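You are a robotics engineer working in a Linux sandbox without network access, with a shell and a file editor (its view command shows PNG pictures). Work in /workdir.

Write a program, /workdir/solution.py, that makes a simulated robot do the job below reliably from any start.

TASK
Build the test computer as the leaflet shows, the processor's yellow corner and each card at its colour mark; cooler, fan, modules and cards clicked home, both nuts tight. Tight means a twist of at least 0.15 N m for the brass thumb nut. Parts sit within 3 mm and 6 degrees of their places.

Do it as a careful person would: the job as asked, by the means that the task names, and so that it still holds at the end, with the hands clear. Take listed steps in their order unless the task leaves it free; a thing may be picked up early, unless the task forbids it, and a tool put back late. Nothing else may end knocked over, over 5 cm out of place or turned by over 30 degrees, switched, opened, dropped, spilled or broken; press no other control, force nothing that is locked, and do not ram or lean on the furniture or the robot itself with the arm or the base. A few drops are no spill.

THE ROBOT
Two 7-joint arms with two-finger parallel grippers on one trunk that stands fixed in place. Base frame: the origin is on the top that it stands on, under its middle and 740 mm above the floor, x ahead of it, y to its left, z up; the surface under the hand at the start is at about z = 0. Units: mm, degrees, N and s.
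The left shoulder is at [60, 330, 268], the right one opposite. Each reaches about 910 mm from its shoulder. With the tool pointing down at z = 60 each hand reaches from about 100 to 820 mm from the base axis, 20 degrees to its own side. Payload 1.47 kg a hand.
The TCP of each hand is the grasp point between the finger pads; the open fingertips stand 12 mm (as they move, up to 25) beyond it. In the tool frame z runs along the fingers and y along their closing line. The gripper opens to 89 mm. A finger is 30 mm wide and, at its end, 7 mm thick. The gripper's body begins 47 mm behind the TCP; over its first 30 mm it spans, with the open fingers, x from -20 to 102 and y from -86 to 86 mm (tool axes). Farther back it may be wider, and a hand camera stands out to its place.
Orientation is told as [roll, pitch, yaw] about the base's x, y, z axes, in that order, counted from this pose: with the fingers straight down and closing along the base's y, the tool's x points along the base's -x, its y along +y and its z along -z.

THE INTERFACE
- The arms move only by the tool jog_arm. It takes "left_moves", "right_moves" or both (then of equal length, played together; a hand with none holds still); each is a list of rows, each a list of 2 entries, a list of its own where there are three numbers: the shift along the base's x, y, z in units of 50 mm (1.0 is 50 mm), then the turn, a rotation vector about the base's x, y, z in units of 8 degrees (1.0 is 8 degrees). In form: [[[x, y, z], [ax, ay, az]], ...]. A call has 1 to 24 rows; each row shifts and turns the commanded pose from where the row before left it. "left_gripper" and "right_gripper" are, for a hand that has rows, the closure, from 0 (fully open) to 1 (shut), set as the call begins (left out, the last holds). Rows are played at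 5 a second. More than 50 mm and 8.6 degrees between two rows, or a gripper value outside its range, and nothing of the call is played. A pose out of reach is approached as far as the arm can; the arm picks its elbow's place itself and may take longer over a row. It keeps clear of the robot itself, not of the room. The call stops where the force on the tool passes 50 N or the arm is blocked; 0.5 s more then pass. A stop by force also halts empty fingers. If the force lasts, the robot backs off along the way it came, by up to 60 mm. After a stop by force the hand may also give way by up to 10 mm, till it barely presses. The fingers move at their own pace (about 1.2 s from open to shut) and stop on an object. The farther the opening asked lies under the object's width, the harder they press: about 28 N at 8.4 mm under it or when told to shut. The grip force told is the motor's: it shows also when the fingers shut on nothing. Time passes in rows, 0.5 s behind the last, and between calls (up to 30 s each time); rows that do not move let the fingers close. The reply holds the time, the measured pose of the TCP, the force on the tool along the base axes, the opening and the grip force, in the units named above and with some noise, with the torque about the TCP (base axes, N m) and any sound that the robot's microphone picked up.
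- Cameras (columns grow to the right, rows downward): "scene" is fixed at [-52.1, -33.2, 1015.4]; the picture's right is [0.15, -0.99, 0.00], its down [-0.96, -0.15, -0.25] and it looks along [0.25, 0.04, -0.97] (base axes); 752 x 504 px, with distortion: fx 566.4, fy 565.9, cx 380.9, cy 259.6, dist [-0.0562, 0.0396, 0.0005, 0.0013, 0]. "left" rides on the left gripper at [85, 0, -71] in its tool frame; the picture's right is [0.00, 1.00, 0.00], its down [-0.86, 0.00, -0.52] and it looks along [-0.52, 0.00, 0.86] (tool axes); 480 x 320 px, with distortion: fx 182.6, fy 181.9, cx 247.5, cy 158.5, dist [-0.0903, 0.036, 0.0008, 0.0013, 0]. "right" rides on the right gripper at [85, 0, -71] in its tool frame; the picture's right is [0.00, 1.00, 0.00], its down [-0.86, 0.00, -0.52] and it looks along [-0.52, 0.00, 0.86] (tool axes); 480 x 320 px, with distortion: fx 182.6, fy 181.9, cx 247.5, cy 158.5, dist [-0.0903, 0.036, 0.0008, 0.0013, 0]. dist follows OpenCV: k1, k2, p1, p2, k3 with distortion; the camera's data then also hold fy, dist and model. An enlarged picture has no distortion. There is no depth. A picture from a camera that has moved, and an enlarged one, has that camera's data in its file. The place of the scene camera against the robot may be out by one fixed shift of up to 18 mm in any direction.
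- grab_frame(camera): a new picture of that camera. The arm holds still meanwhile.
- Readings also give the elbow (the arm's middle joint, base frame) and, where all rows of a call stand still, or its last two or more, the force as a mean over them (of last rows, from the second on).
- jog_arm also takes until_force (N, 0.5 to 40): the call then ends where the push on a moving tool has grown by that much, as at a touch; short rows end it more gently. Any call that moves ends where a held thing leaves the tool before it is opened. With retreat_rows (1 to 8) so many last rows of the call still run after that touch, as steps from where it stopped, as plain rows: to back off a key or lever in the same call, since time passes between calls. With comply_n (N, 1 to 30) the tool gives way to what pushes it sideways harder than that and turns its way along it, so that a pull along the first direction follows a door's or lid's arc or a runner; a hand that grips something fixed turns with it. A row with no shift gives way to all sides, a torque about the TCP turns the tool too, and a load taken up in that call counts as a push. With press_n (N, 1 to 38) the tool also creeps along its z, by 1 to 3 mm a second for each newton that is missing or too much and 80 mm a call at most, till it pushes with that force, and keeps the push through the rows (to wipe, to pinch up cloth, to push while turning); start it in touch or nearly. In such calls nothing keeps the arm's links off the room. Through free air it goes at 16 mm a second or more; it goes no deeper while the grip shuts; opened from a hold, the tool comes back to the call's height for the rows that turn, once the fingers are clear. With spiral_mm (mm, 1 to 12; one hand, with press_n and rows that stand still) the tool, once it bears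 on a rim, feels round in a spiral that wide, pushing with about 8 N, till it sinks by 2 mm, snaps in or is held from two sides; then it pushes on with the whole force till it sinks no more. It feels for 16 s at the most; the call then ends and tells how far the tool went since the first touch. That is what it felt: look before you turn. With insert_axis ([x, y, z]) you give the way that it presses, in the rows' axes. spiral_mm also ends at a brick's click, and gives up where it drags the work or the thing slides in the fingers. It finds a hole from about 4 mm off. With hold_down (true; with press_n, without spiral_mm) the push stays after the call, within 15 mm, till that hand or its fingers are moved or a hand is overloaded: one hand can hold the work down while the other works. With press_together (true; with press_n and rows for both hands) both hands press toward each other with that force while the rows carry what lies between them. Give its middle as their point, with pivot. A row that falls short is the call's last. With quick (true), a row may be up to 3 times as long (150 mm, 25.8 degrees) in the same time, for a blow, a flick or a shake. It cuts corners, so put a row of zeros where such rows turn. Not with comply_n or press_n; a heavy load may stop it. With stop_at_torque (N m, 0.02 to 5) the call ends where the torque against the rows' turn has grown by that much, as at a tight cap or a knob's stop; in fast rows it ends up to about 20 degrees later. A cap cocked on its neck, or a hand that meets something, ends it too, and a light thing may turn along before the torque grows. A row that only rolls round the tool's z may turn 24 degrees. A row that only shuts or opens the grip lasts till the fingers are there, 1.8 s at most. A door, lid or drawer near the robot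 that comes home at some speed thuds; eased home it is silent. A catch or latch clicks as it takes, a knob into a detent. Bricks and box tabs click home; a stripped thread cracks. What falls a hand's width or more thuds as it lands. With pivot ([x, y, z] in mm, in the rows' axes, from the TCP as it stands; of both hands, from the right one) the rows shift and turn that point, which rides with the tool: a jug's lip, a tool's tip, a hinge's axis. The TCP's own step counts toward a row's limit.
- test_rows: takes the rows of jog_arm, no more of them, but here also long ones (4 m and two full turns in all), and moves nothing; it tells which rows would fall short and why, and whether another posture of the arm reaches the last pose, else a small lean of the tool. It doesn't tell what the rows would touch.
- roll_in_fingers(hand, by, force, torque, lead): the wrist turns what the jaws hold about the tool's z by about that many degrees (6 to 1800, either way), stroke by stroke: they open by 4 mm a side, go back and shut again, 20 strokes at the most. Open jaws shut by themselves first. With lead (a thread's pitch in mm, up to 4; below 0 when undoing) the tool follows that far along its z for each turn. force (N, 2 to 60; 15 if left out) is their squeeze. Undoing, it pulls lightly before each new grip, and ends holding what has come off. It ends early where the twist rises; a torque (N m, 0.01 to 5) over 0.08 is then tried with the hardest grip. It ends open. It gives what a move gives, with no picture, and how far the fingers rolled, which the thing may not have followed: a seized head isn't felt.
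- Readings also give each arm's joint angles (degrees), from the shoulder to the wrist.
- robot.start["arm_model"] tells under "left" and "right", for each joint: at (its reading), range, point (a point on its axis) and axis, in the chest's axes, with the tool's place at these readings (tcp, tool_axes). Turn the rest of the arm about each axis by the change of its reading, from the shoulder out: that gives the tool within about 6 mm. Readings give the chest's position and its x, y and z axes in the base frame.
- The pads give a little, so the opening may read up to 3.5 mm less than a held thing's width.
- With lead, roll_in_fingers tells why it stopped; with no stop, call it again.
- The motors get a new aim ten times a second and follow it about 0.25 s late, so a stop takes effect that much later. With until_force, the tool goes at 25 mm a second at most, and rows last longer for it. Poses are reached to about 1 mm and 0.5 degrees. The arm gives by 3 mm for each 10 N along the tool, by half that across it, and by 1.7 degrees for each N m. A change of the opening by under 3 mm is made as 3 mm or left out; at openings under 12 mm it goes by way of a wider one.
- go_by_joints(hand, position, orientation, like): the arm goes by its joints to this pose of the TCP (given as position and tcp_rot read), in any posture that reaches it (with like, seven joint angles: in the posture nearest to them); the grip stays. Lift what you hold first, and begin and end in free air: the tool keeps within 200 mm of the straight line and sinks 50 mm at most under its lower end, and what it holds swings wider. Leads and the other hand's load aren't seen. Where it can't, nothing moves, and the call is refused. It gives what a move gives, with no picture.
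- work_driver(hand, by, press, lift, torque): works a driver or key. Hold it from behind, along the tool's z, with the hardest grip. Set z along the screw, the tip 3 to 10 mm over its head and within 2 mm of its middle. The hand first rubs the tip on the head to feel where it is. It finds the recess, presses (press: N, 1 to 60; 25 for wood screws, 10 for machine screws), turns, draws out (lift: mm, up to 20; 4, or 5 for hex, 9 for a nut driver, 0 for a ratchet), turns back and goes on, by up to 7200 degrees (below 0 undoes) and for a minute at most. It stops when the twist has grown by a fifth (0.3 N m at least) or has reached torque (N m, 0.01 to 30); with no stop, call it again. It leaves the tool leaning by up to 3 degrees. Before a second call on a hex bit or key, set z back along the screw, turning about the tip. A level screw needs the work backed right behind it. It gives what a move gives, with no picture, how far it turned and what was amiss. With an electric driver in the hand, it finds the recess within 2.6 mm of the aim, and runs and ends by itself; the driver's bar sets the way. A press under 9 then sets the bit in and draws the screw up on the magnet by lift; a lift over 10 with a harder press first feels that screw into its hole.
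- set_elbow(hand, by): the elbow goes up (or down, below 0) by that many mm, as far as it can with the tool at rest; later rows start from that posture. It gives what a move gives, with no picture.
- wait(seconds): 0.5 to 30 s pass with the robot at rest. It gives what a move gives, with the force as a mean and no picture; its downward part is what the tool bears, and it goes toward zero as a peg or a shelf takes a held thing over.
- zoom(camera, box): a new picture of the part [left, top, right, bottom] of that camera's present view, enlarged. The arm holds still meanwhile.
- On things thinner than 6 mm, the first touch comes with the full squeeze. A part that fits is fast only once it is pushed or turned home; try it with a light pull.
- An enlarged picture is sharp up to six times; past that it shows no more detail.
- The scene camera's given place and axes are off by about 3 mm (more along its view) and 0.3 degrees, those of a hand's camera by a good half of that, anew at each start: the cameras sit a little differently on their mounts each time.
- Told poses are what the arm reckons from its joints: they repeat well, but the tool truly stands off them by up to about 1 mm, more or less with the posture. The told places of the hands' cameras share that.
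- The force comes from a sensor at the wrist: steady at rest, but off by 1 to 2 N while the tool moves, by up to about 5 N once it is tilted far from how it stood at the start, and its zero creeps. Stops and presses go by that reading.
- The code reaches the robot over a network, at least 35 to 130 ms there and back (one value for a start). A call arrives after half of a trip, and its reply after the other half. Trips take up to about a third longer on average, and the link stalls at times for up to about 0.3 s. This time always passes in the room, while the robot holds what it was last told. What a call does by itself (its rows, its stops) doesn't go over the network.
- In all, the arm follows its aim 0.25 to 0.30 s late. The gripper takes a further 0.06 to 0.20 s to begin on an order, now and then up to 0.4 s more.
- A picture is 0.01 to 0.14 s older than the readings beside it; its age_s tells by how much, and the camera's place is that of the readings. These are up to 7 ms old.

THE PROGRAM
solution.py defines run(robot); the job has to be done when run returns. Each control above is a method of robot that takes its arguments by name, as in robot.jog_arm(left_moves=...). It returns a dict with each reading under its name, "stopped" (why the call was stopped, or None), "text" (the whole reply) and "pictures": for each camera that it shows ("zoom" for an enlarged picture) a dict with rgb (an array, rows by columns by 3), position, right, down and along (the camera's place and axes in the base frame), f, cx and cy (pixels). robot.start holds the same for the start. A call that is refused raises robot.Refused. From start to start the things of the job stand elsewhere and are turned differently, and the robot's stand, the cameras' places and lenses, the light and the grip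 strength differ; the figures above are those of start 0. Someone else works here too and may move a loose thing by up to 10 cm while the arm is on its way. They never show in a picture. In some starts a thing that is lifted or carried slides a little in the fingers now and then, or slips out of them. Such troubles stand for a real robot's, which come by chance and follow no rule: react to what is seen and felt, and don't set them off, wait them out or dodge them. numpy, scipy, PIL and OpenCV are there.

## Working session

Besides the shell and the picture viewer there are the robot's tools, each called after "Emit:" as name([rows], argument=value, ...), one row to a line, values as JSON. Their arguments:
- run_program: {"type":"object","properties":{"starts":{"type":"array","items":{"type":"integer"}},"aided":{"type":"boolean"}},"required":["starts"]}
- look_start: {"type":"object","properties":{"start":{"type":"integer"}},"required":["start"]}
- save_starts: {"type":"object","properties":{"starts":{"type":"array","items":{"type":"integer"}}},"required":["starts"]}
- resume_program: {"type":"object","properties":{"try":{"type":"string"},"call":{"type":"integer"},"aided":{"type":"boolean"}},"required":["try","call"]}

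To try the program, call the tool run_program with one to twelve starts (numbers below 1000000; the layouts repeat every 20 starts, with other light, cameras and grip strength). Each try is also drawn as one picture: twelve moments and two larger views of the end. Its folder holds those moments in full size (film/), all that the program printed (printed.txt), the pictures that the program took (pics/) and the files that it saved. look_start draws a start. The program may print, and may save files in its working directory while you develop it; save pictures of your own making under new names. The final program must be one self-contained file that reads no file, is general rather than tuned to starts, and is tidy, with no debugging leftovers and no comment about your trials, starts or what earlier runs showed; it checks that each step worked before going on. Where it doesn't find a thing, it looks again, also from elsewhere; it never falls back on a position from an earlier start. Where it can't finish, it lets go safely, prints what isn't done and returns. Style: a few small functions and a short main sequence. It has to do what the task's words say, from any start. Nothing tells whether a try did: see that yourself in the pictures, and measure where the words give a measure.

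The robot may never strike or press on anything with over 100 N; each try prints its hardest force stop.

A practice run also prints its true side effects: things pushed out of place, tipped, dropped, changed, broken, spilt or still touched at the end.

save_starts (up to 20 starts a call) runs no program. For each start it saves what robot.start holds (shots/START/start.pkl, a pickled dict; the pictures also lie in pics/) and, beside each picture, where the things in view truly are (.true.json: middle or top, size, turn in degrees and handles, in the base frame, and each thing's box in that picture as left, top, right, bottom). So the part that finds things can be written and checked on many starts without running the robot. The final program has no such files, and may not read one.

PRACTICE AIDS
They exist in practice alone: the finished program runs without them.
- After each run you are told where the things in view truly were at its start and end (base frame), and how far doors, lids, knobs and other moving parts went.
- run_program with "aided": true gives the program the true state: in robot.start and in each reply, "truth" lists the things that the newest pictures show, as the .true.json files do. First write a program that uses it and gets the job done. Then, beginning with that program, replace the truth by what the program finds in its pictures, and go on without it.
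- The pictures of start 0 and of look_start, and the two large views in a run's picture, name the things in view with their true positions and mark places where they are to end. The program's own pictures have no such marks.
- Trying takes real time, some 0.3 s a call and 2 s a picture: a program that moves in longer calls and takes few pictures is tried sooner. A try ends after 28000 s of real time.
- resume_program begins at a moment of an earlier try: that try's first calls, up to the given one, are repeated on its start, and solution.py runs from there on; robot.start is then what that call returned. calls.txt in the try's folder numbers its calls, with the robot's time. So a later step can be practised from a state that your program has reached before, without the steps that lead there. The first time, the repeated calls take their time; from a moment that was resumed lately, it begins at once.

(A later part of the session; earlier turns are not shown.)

```bash
cd /workdir && ls && ls src dev && wc -l src/*
```

```text
dev
pics
runs
shots
solution.py
src
start0
tools.py
v
dev:
all14.pkl
all14b.pkl
armviz.py
armviz2.py
armviz3.py
armviz4.py
b2.py
b3.py
b4.py
b5.py
b6.py
ba.py
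bench.pkl
bench.py
build.py
ch14.pkl
chip14.pkl
d1.py
d2.py
d3.py
d4.py
d5.py
d6.py
dims.py
dv.py
ed.py
exp1.py
exp2.py
exp3.py
exp4.py
f1.py
g0.py
g1.py
g2.py
g3.py
g4.py
h1.py
kin.py
l.sh
log.py
m1.py
m10.py
m11.py
m2.py
m3.py
m4.py
m5.py
m6.py
m7.py
m8.py
m9.py
meas.py
mkbench.py
n1.py
n2.py
n3.py
old_h_skills.txt
p1.py
p2.py
pq.sh
pr.sh
pt.sh
q1.py
q2.py
q3.py
q4.py
q5.py
q6.py
q7.py
r1.py
r2.py
r3.py
r4.py
ring.py
s1.py
s2.py
show.py
sum.py
survey14.pkl
survey14b.pkl
sv.py
t1.py
t2.py
t3.py
t4.py
t5.py
t6.py
t7.py
truthroom.py
w1.py
x1.py
x2.py
x3.py
x4.py
x5.py
x6.py
x7.py
x8.py
x9.py
y1.py
y2.py
y3.py
z1.py

src:
a_geometry.py
b_shapes.py
c_arm.py
d_vision.py
e_motion.py
f_room.py
g_finding.py
h_taking.py
i_fitting.py
j_main.py
  113 src/a_geometry.py
  161 src/b_shapes.py
  131 src/c_arm.py
  221 src/d_vision.py
  251 src/e_motion.py
  167 src/f_room.py
  300 src/g_finding.py
  237 src/h_taking.py
  190 src/i_fitting.py
   71 src/j_main.py
 1842 total
```

```bash
cd /workdir && cat src/a_*.py src/b_*.py src/c_*.py
```

```text
"""Builds the test computer in the leaflet's order. Lengths are in mm, angles in degrees."""
import itertools
from collections import namedtuple
from dataclasses import dataclass
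from operator import itemgetter

import cv2
import numpy as np
from scipy.linalg import eigh
from scipy.ndimage import gaussian_filter, gaussian_filter1d
from scipy.spatial.transform import Rotation


class Trouble(Exception):
    """A step did not work."""


# ---------------------------------------------------------------- geometry

def frame(place=(0, 0, 0), turn=(0, 0, 0)):
    """A 4x4 pose from a position and a rotation vector."""
    pose = np.eye(4)
    pose[:3, :3] = Rotation.from_rotvec(np.array(turn, float), degrees=True).as_matrix()
    pose[:3, 3] = place
    return pose


def upright(x, y, z, yaw=0):
    return frame((x, y, z), (0, 0, yaw))


def raised(pose, height):
    return frame((0, 0, height)) @ pose


def backed(tool, distance):
    """The tool drawn back, as nearly upward as the plane of its pads allows."""
    return frame(distance * unit(UP - tool[2, 1] * tool[:3, 1])) @ tool


def apply(pose, points):
    return np.asarray(points, float) @ pose[:3, :3].T + pose[:3, 3]


def turn_between(start, end):
    return Rotation.from_matrix(end[:3, :3] @ start[:3, :3].T).as_rotvec(degrees=True)


def yaw_of(pose):
    return np.degrees(np.arctan2(pose[1, 0], pose[0, 0]))


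def tilt_of(pose):
    return np.degrees(np.arccos(np.clip(pose[2, 2], -1, 1)))


def alike(first, second):
    return np.linalg.norm((first - second)[:3, 3]) < 12 and np.linalg.norm(turn_between(first, second)) < 25


def unit(vectors):
    return vectors / np.maximum(np.linalg.norm(vectors, axis=-1, keepdims=True), 1e-9)


def box(x, y, z):
    """A box from its three spans, as a row of middle and half sizes."""
    spans = np.array([x, y, z], float)
    return np.r_[spans.mean(1), np.abs(spans[:, 1] - spans[:, 0]) / 2]


def skin(boxes, step):
    """Points spread over the faces of boxes."""
    points = []
    for row in boxes:
        axes = [np.linspace(-1, 1, int(np.ceil(2 * half / step)) + 1) for half in row[3:]]
        grid = np.stack(np.meshgrid(*axes), -1).reshape(-1, 3)
        points.append(row[:3] + row[3:] * grid[np.abs(grid).max(1) == 1])
    return np.concatenate(points)


def distance_to(solids, points):
    """Signed distance from each point to the nearest of solids, a list of (pose, boxes)."""
    nearest = np.full(points.shape[:-1], 1e3)
    for pose, boxes in solids:
        out = np.abs(apply(inv(pose), points)[..., None, :] - boxes[:, :3]) - boxes[:, 3:]
        distance = np.linalg.norm(np.maximum(out, 0), axis=-1) + np.minimum(out.max(-1), 0)
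        nearest = np.minimum(nearest, distance.min(-1))
    return nearest


def near(solids, point, reach):
    """Those boxes of the solids that come within reach of the point."""
    kept = [(pose, boxes[(np.abs(apply(inv(pose), point) - boxes[:, :3]) - boxes[:, 3:]).max(1) < reach])
            for pose, boxes in solids]
    return [solid for solid in kept if len(solid[1])]


def hidden_by(solids, eye, points):
    """Which points the solids hide from an eye."""
    hidden = np.zeros(len(points), bool)
    for pose, boxes in solids:
        origin = apply(inv(pose), eye) - boxes[:, :3]
        ray = (points - eye) @ pose[:3, :3]
        ray = np.where(np.abs(ray) < 1e-9, 1e-9, ray)[:, None]
        half = np.maximum(boxes[:, 3:] - 0.3, 0.05)
        ends = np.stack([(-half - origin) / ray, (half - origin) / ray])
        enter, leave = ends.min(0).max(-1), ends.max(0).min(-1)
        hidden |= ((enter < leave) & (enter < 1) & (enter > 0)).any(1)
    return hidden


inv, by_worth, random = np.linalg.inv, itemgetter(0), np.random.default_rng(0)
UP, DOWN = np.array([0., 0, 1]), frame(turn=(0, 180, 0))    # a direction, and the tool's pose as it points down


# ---------------------------------------------------------------- shapes

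NO_FACE = np.zeros(3)


def edge(start, end, faces=(UP, NO_FACE), sign=0, pitch=3):
    """Samples of an edge: point, direction, the faces to its left and right, and +1 if the left one is brighter.

    An edge counts where just one of its two faces is turned to the camera, so one with a single face is a marking.
    """
    start, end = np.array(start, float), np.array(end, float)
    count = max(round(np.linalg.norm(end - start) / pitch), 2)
    return np.array([[*point, *unit(end - start), *faces[0], *faces[1], sign]
                     for point in np.linspace(start, end, count + 2)[1:-1]])


def rectangle(x, y, half_x, half_y):
    return np.array([(-1, -1), (1, -1), (1, 1), (-1, 1)]) * (half_x, half_y) + (x, y)


def circle(x, y, radius, sides=12):
    angles = np.arange(sides) * 2 * np.pi / sides
    return np.c_[np.cos(angles), np.sin(angles)] * radius * (1 + 4.4 / sides ** 2) + (x, y)


def marking(corners, z, sign, pitch=3):
    """The border of a flat patch that is brighter (+1) or darker (-1) than what is round it."""
    return np.concatenate([edge((*a, z), (*b, z), sign=sign, pitch=pitch)
                           for a, b in zip(corners, np.roll(corners, -1, 0))])


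def brows(corners, z, pitch=3):
    """The edges where the top of an upright prism meets its visible, darker sides."""
    return np.concatenate([edge((*a, z), (*b, z), (np.cross(unit(np.r_[b - a, 0]), UP), NO_FACE), 1, pitch)
                           for a, b in zip(corners, np.roll(corners, -1, 0))])


def outline(corners, low, high, sign=0, pitch=3, foot=True, top=True):
    """The silhouette of an upright prism: that of its top, and that of its sides and foot."""
    following = np.roll(corners, -1, 0)
    sides = np.cross(unit(np.c_[following - corners, np.zeros(len(corners))]), UP)
    edges = []
    for k, (a, b) in enumerate(zip(corners, following)):
        if top:
            edges.append(edge((*a, high), (*b, high), (UP, sides[k]), sign, pitch))
        if foot:
            edges.append(edge((*a, low), (*b, low), (sides[k], -UP), sign, pitch))
            edges.append(edge((*a, low), (*a, high), (sides[k - 1], sides[k]), sign, pitch))
    return np.concatenate(edges)


def turned(edges, pose):
    return np.c_[apply(pose, edges[:, :3]), (edges[:, 3:12].reshape(-1, 3) @ pose[:3, :3].T).reshape(-1, 9), edges[:, 12]]


def underside(corners, z, sign=0):
    """A marking that shows from below."""
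    return turned(marking(corners[::-1] * (1, -1), -z, sign), frame(turn=(180, 0, 0)))


def block(x, y, half_x, half_y, low, high):
    return box((x - half_x, x + half_x), (y - half_y, y + half_y), (low, high))


class Shape:
    def __init__(self, boxes, edges):
        self.boxes, self.edges = np.array(boxes), np.concatenate(edges)
        self.skin = skin(self.boxes, 8)
        self.hull = np.r_[self.skin, self.edges[:, :3]]
        self.middle = (self.skin.min(0) + self.skin.max(0)) / 2
        self.radius = np.linalg.norm(self.skin - self.middle, axis=1).max()
        self.span = max(self.radius, 33)    # a closer picture shows more than the shape knows of


SOCKET, REGULATOR_SLOT = (55.8, 25.25), (121.95, 25.25)
MEMORY_SLOTS = (69.85, -61.9), (69.85, -85.95)
CARD_SLOTS = (-95.4, 15.25), (-54.72, 15.25), (-14.05, 15.25)
CARD_SEATS = [(x, 20.75, 90.5) for x, _ in CARD_SLOTS]
POSTS = (20.3, 25.25), (91.3, 25.25)
STUDS = (-120.6, 90.7), (23.5, 90.7)
MARKS = [rectangle(x, -39.85, 11.15, 8.13) for x, _ in CARD_SLOTS]

CHASSIS = Shape(
    [block(0, 0, 142, 105, 0, 8), block(0, -10, 138, 90, 8, 15), block(*SOCKET, 22.9, 22.9, 15, 24),
     block(*REGULATOR_SLOT, 4.3, 33.7, 15, 24.2), block(-48.5, 91.2, 79.4, 6.9, 90, 96.7)]
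    + [block(*slot, 55.75, 4.2, 15, 23.1) for slot in MEMORY_SLOTS]
    + [block(x, 15.25, 4.65, 44, 15, 29) for x in np.linspace(-95.4, -14.05, 5)]
    + [block(*post, 5.5, 5.5, 15, 28.2) for post in POSTS]
    + [block(*np.add(SOCKET, 24.7 * side), *26.5 - 24.7 * abs(side), 15, 27) for side in np.r_[np.eye(2), -np.eye(2)]]
    + [block(*stud, half, half, 8, top) for stud in STUDS for half, top in ((7, 98.5), (2.2, 118))],
    [marking(mark, 14.92, 1, 4) for mark in MARKS]
    + [marking(rectangle(-45.3, -91.8, 22.1, 3.6), 14.92, 1, 5),
       marking(np.array([(19.8, -10.7), (36.2, -10.7), (19.8, 5.7)]), 14.92, 1),
       marking(rectangle(*SOCKET, 18.05, 18.05), 24, -1, 4),
       outline(rectangle(-92.5, -69.9, 13.45, 13.45), 15, 16.3, 0, 6, False),
       outline(rectangle(0, -10, 138, 90), 8, 15, 0, 12, False), outline(rectangle(0, 0, 142, 105), 0, 7.7, 0, 12),
       outline(rectangle(*REGULATOR_SLOT, 4.3, 33.7), 15, 24.25, 0, 4, False),
       outline(rectangle(-48.5, 91.2, 79.4, 6.9), 90, 96.7, 0, 6, False)]
    + [outline(rectangle(*slot, 55.75, 4.17), 15, 23.1, 0, 5, False) for slot in MEMORY_SLOTS]
    + [outline(rectangle(*slot, 4.65, 44.05), 15, 29, 1, 5, False) for slot in CARD_SLOTS])
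STUD = Shape([block(0, 0, 2, 2, -20, 0)],
             [outline(circle(0, 0, 2.95), -11, -2, 0, 1.5, top=False), marking(circle(0, 0, 2, 10), 0, 0)])


def tray(depth, rests):
    """A holder with its back wall and its rests, each given by middle, half sizes and height."""
    rests = [(0, depth - 2.7, 95, 1.7, 28)] + rests
    return Shape([block(0, 0, 95, depth, 0, 10)] + [block(*rest[:4], 10, rest[4]) for rest in rests],
                 [outline(rectangle(0, 0, 95, depth), 0, 10, 0, 6), outline(rectangle(*rests[0][:4]), 10, 28, 0, 8, False)]
                 + [brows(rectangle(*rest[:4]), rest[4], 5) for rest in rests])


CHIP_HOLDER = tray(110, [(-60, -10, 17, 17, 20), (-45, 62, 22, 22, 21), (12, -10, 15, 15, 14), (70, 58, 3.9, 34, 17.5),
                         (-35, -66, 55.5, 3.9, 16), (-35, -98, 55.5, 3.9, 16)])
CARD_HOLDER = tray(100, [(x, -14, 4.8, 44.4, 21.6) for x in (-75, -30, 15)] + [(70, y, 13, 4, 19) for y in (-48, 42)])

PROCESSOR = Shape(
    [block(0, 0, 22.5, 22.5, 0, 2.6), block(0, 0, 13.7, 13.7, 2.6, 4.6)],
    [outline(np.array([(-22.5, -15.6), (-15.6, -22.5), (22.5, -22.5), (22.5, 22.5), (-22.5, 22.5)]), 0, 2.6, 0, 3, False),
     underside(rectangle(0, 0, 22.5, 22.5), 0),
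     marking(rectangle(0, 0, 13.7, 13.7), 4.6, 1, 2.5), edge((-6.4, -22.5, 2.6), (-22.5, -6.4, 2.6), sign=1, pitch=1.5)])
COOLER = Shape(
    [block(0, 0, 25.8, 26, 0, 5), block(0, 0, 40.5, 5.75, 0, 3.4)] + [block(x, 0, 0.78, 26, 5, 30) for x in range(-25, 26, 5)]
    + [block(x, 0, 2.4, 2.4, -9, 7.6) for x in (-35.5, 35.5)]
    + [block(*pin, 1, 1, 30, 37) for pin in rectangle(0, 0, 20, 20)],
    [edge((x + 0.78 * k, -26 * k, 30), (x + 0.78 * k, 26 * k, 30), sign=1, pitch=12)
     for x in range(-25, 26, 5) for k in (-1, 1)]
    + [outline(rectangle(0, 0, 25.8, 26), 0, 30, 0, 4), outline(rectangle(0, 0, 40.5, 5.75), 0, 3.4, 0, 2)]
    + [outline(circle(x, 0, 3.5, 8), 3.4, 7.6, 0, 3, False) for x in (-35.5, 35.5)])
FAN = Shape(
    [block(0, 0, 25, 25, 0, 12)],
    [outline(np.array([(-22, -25), (22, -25), (25, -22), (25, 22), (22, 25), (-22, 25), (-25, 22), (-25, -22)]),
             0, 12, -1), marking(circle(0, 0, 9.55, 20), 12.2, 1)])


def board(half, height, tongue, notch, foot, boxes, edges=()):
    """A circuit board that runs along y and hangs from its top edge, with a notched tongue between two y."""
    first, last = tongue
    corners = np.array([(half, 0), (-half, 0), (-half, -height), (first, -height), (first, -foot), (notch - 2, -foot),
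                        (notch - 2, -height), (notch + 2, -height), (notch + 2, -foot), (last, -foot),
                        (last, -height), (half, -height)])
    lines = [edge((first, -height, 0.8 * side), (last, -height, 0.8 * side), (side * UP, NO_FACE)) for side in (-1, 1)]
    flat = np.concatenate([outline(corners, -0.8, 0.8, 0, 2), *lines])
    return Shape([block(0, 0, 0.8, half, -height, 0), box((-0.8, 0.8), tongue, (-foot, -height)), *boxes],
                 [turned(flat, frame(turn=np.full(3, 120 / 3 ** 0.5))), *edges])


REGULATOR = board(33, 37, (-30, 30), 15, 42, [block(-5, 0, 4.2, 30, -34, -17)])
MEMORY = board(54, 26, (-52, 52), 0, 31, [block(0, 0, 1.8, 50, -24, -12)])
CARD = board(60, 62, (-45.5, 34.5), 15, 70,
             [block(5, 0, 4, 58, -60, -20), block(6.7, 60.7, 9, 0.5, -62, 6.5), block(6.7, 66.3, 9, 6, 5.5, 6.5)],
             [marking(rectangle(6.7, 66.3, 9, 6), 6.5, 0, 2), outline(rectangle(6.7, 60.7, 9, 0.5), -62, 5, top=False)])
BAR = Shape(
    [block(0, 0, 81, 7, 0, 8)],
    [outline(rectangle(0, 0, 81, 7), 0, 8, 0, 4)] + [marking(circle(x, 0, 3.75, 10), 8, 0) for x in (-72, 72)])
NUT = Shape(
    [block(0, 0, 10.4, 6, 5, 15), block(0, 0, 6, 10.4, 5, 15), block(0, 0, 4.9, 4.9, 0, 5)],
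    [outline(circle(0, 0, 11.7, 24), 5.6, 14.6), outline(circle(0, 0, 7), 0, 4, top=False),
     marking(circle(0, 0, 3.25), 15, -1), underside(circle(0, 0, 3.25), 0, -1), underside(circle(0, 0, 7), 0)])


# ---------------------------------------------------------------- the robot's shape and reach

def fingertip(gap):
    """How far the fingertips stand beyond the TCP at this opening."""
    return np.sqrt(55 ** 2 - (gap / 2 - 9) ** 2) - 29.8


def hand_boxes(gap):
    tip, boxes = fingertip(gap), []
    for side in (-1, 1):
        for half_x, inner, outer, low, high in ((16, 0, 7, 0, 41), (9, 7, 14, 9, 50), (16, 0, 22, 41, 72),
                                                (7, 22, 36, 52, 85), (7, 36, 50, 61, 95)):
            boxes.append(box((-half_x, half_x), side * (gap / 2 + np.array([inner, outer])), (tip - low, tip - high)))
    return np.array(boxes + [box((-27, 27), (-52, 52), (-47, -150)), box((-52, -27), (-18, 18), (-78, -130)),
                             box((70, 106), (-14, 14), (-62, -100)), box((27, 70), (-7, 7), (-90, -125))])


def finger_edges(side, gap=88.8):
    """The silhouette of an open finger as the hand's own camera sees it."""
    pad, tip = side * gap / 2, fingertip(gap)
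    lines = (((16, pad + 7.4 * side, tip - 4), (16, pad + 7.4 * side, tip - 17)),
             ((15, pad + 3 * side, tip - 1), (15, pad + 6 * side, tip - 1)),
             ((-10, pad, tip - 1.6), (10, pad, tip - 1.6)), ((-14, pad, tip - 22), (-14, pad, tip - 6)))
    return np.concatenate([edge(*line, ((1, 0, 0), NO_FACE), side, 1) for line in lines])


FINGERS = Shape([block(0, 0, 1, 1, -1, 1)], [finger_edges(-1), finger_edges(1)])
# The back of a finger that holds a board, as it is seen from the tool's +y or -y.
FINGER_BACKS = Shape([block(0, 0, 1, 1, -1, 1)], [
    edge((x0, 7.8 * side, z0), (x1, 7.8 * side, z1), ((0, side, 0), NO_FACE), 0, 1) for side in (-1, 1)
    for x0, z0, x1, z1 in ((-16, -12, -16, 21), (-12, 25.3, 12, 25.3), (16, 21, 16, -12))])


def rod(link, start, end, radius, count=2):
    return [(link, *point, radius) for point in np.linspace(start, end, count)]


# Balls (link, x, y, z, radius) that fill the right arm as it points straight up; the left is its mirror image.
ARM_BALLS = np.array(
    rod(0, (0, 0, 40), (0, 0, 200), 50, 4) + rod(0, (0, -5, 268), (0, 20, 268), 52)
    + rod(1, (0, 80, 268), (0, 70, 370), 55) + rod(1, (0, 30, 410), (0, 0, 470), 50)
    + rod(2, (10, 0, 510), (52, 0, 561), 50) + rod(3, (52, -70, 561), (-15, -70, 575), 56)
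    + rod(3, (-25, -45, 640), (-25, 0, 730), 52, 3) + rod(4, (-25, 20, 810), (-25, 55, 900), 42)
    + rod(5, (-25, 0, 903), (-101, 0, 903), 46) + rod(5, (-101, 0, 950), (-101, 0, 1000), 44)
    + rod(6, (-101, -22, 1060), (-101, 22, 1060), 40) + rod(6, (-189, 0, 1069), (-150, 0, 1042), 22)
    + rod(6, (-101, -45, 1105), (-101, 45, 1105), 28, 3) + rod(6, (-101, -15, 1155), (-101, 15, 1155), 22))
POLE_BALLS = np.array(rod(0, (2, 0, 120), (-70, 0, 450), 20, 12) + rod(0, (-70, 0, 480), (-120, 0, 900), 45, 8))
STAND = (np.eye(4), np.array([box((-112, 75), (-27, 27), (82, 106)), block(0, 0, 42, 42, 0, 82),
                              block(0, 0, 62, 35, 0, 10)]))
COLUMNS = [(upright(60, y, 0, yaw), np.array([block(0, 0, 60, 25, 0, 12), block(0, 0, 48, 20, 0, 300)]))
           for y in (-330, 330) for yaw in (0, 45, 90, 135)]


def ball_gaps(first, first_radii, second, second_radii):
    apart = np.linalg.norm(first[..., :, None, :] - second[..., None, :, :], axis=-1)
    return (apart - first_radii[:, None] - second_radii).min((-1, -2))


class Chain:
    """The kinematics of one arm, for many postures at once."""

    def __init__(self, start, side):
        model = start['arm_model'][side]
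        self.mirror = 1 if side == 'right' else -1
        self.rest, self.limits = np.array(model['at']), np.array(model['range'])
        self.axes = unit(np.array(model['axis']))
        self.points = np.array(model['point']) + start['chest position']
        self.tcp = frame(np.array(model['tcp']) + start['chest position'])
        self.tcp[:3, :3] = np.array(model['tool_axes']).T
        self.owner, self.radii = ARM_BALLS[:, 0].astype(int), ARM_BALLS[:, 4]
        straight = ARM_BALLS[:, 1:4] * (1, self.mirror, 1) + (*self.points[0, :2], 0)
        back = inv(self.links(np.zeros((1, 7)))[0])
        self.centres = np.array([(*apply(back[link], point), 1) for link, point in zip(self.owner, straight)])

    def links(self, joints):
        turns = (joints - self.rest)[..., None] * self.axes
        spins = Rotation.from_rotvec(turns.reshape(-1, 3), degrees=True).as_matrix().reshape(-1, 7, 3, 3)
        links = np.tile(np.eye(4), (len(joints), 7, 1, 1))
        links[..., :3, :3] = spins
        links[..., :3, 3] = self.points - np.einsum('nkij,kj->nki', spins, self.points)
        for k in range(1, 7):
            links[:, k] = links[:, k - 1] @ links[:, k]
        return links

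    def tools(self, joints):
        return self.links(joints)[:, 6] @ self.tcp

    def balls(self, joints):
        return np.einsum('nkij,kj->nki', self.links(joints)[:, self.owner, :3], self.centres)

    def solve(self, goal, joints, rounds=30):
        """Takes each posture the shortest way to the goal; tells which got there."""
        joints = joints.copy()
        for _ in range(rounds):
            links = self.links(joints)
            tools = links[:, 6] @ self.tcp
            turn = Rotation.from_matrix(goal[:3, :3] @ tools[:, :3, :3].transpose(0, 2, 1)).as_rotvec()
            error = np.c_[(goal[:3, 3] - tools[:, :3, 3]) / 300, turn]
            axes = np.einsum('nkij,kj->nki', links[..., :3, :3], self.axes)
            points = np.einsum('nkij,kj->nki', links[..., :3, :3], self.points) + links[..., :3, 3]
            slopes = np.concatenate([np.cross(axes, tools[:, None, :3, 3] - points) / 300, axes], -1)
            square = slopes.transpose(0, 2, 1) @ slopes + 3e-4 * np.eye(6)
            step = np.degrees(slopes @ np.linalg.solve(square, error[..., None]))[..., 0]
            joints += step * 25 / np.maximum(np.abs(step).max(1, keepdims=True), 25)
        return joints, np.abs(error).max(1) < 2e-3

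    def postures(self, goal):
        """Elbow-up postures at the goal."""
        out = goal[:2, 3] - self.points[0, :2]
        bearing = np.degrees(np.arctan2(out[1], out[0]))
        seeds = []
        for swivel, lean in itertools.product(range(-75, 76, 15), (-30, 20)):
            spin = self.mirror * (bearing - yaw_of(goal @ DOWN))
            seeds.append([self.mirror * bearing - swivel, lean, swivel, 120, 0, 65, spin % 360 - 180])
        joints, reached = self.solve(goal, np.array(seeds, float))
        joints[:, 4::2] = (joints[:, 4::2] + 180) % 360 - 180
        return joints[reached & (np.abs(joints[:, 2]) < 100) & (joints[:, 5] > 15)]

    def slack(self, joints):
        """Degrees left before any joint's end."""
        return np.minimum(joints - self.limits[:, 0], self.limits[:, 1] - joints).min(1)

    def own_clearance(self, balls):
        """How far the arm keeps from itself and from the camera's pole."""
        low, high, hand = self.owner <= 1, self.owner >= 4, self.owner == 6
        middle = (self.owner == 2) | (self.owner == 3)
        return np.min([ball_gaps(balls[:, high], self.radii[high], balls[:, low], self.radii[low]),
                       ball_gaps(balls[:, hand], self.radii[hand], balls[:, middle], self.radii[middle]),
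                       ball_gaps(balls, self.radii, POLE_BALLS[:, 1:4], POLE_BALLS[:, 4])], 0)
```

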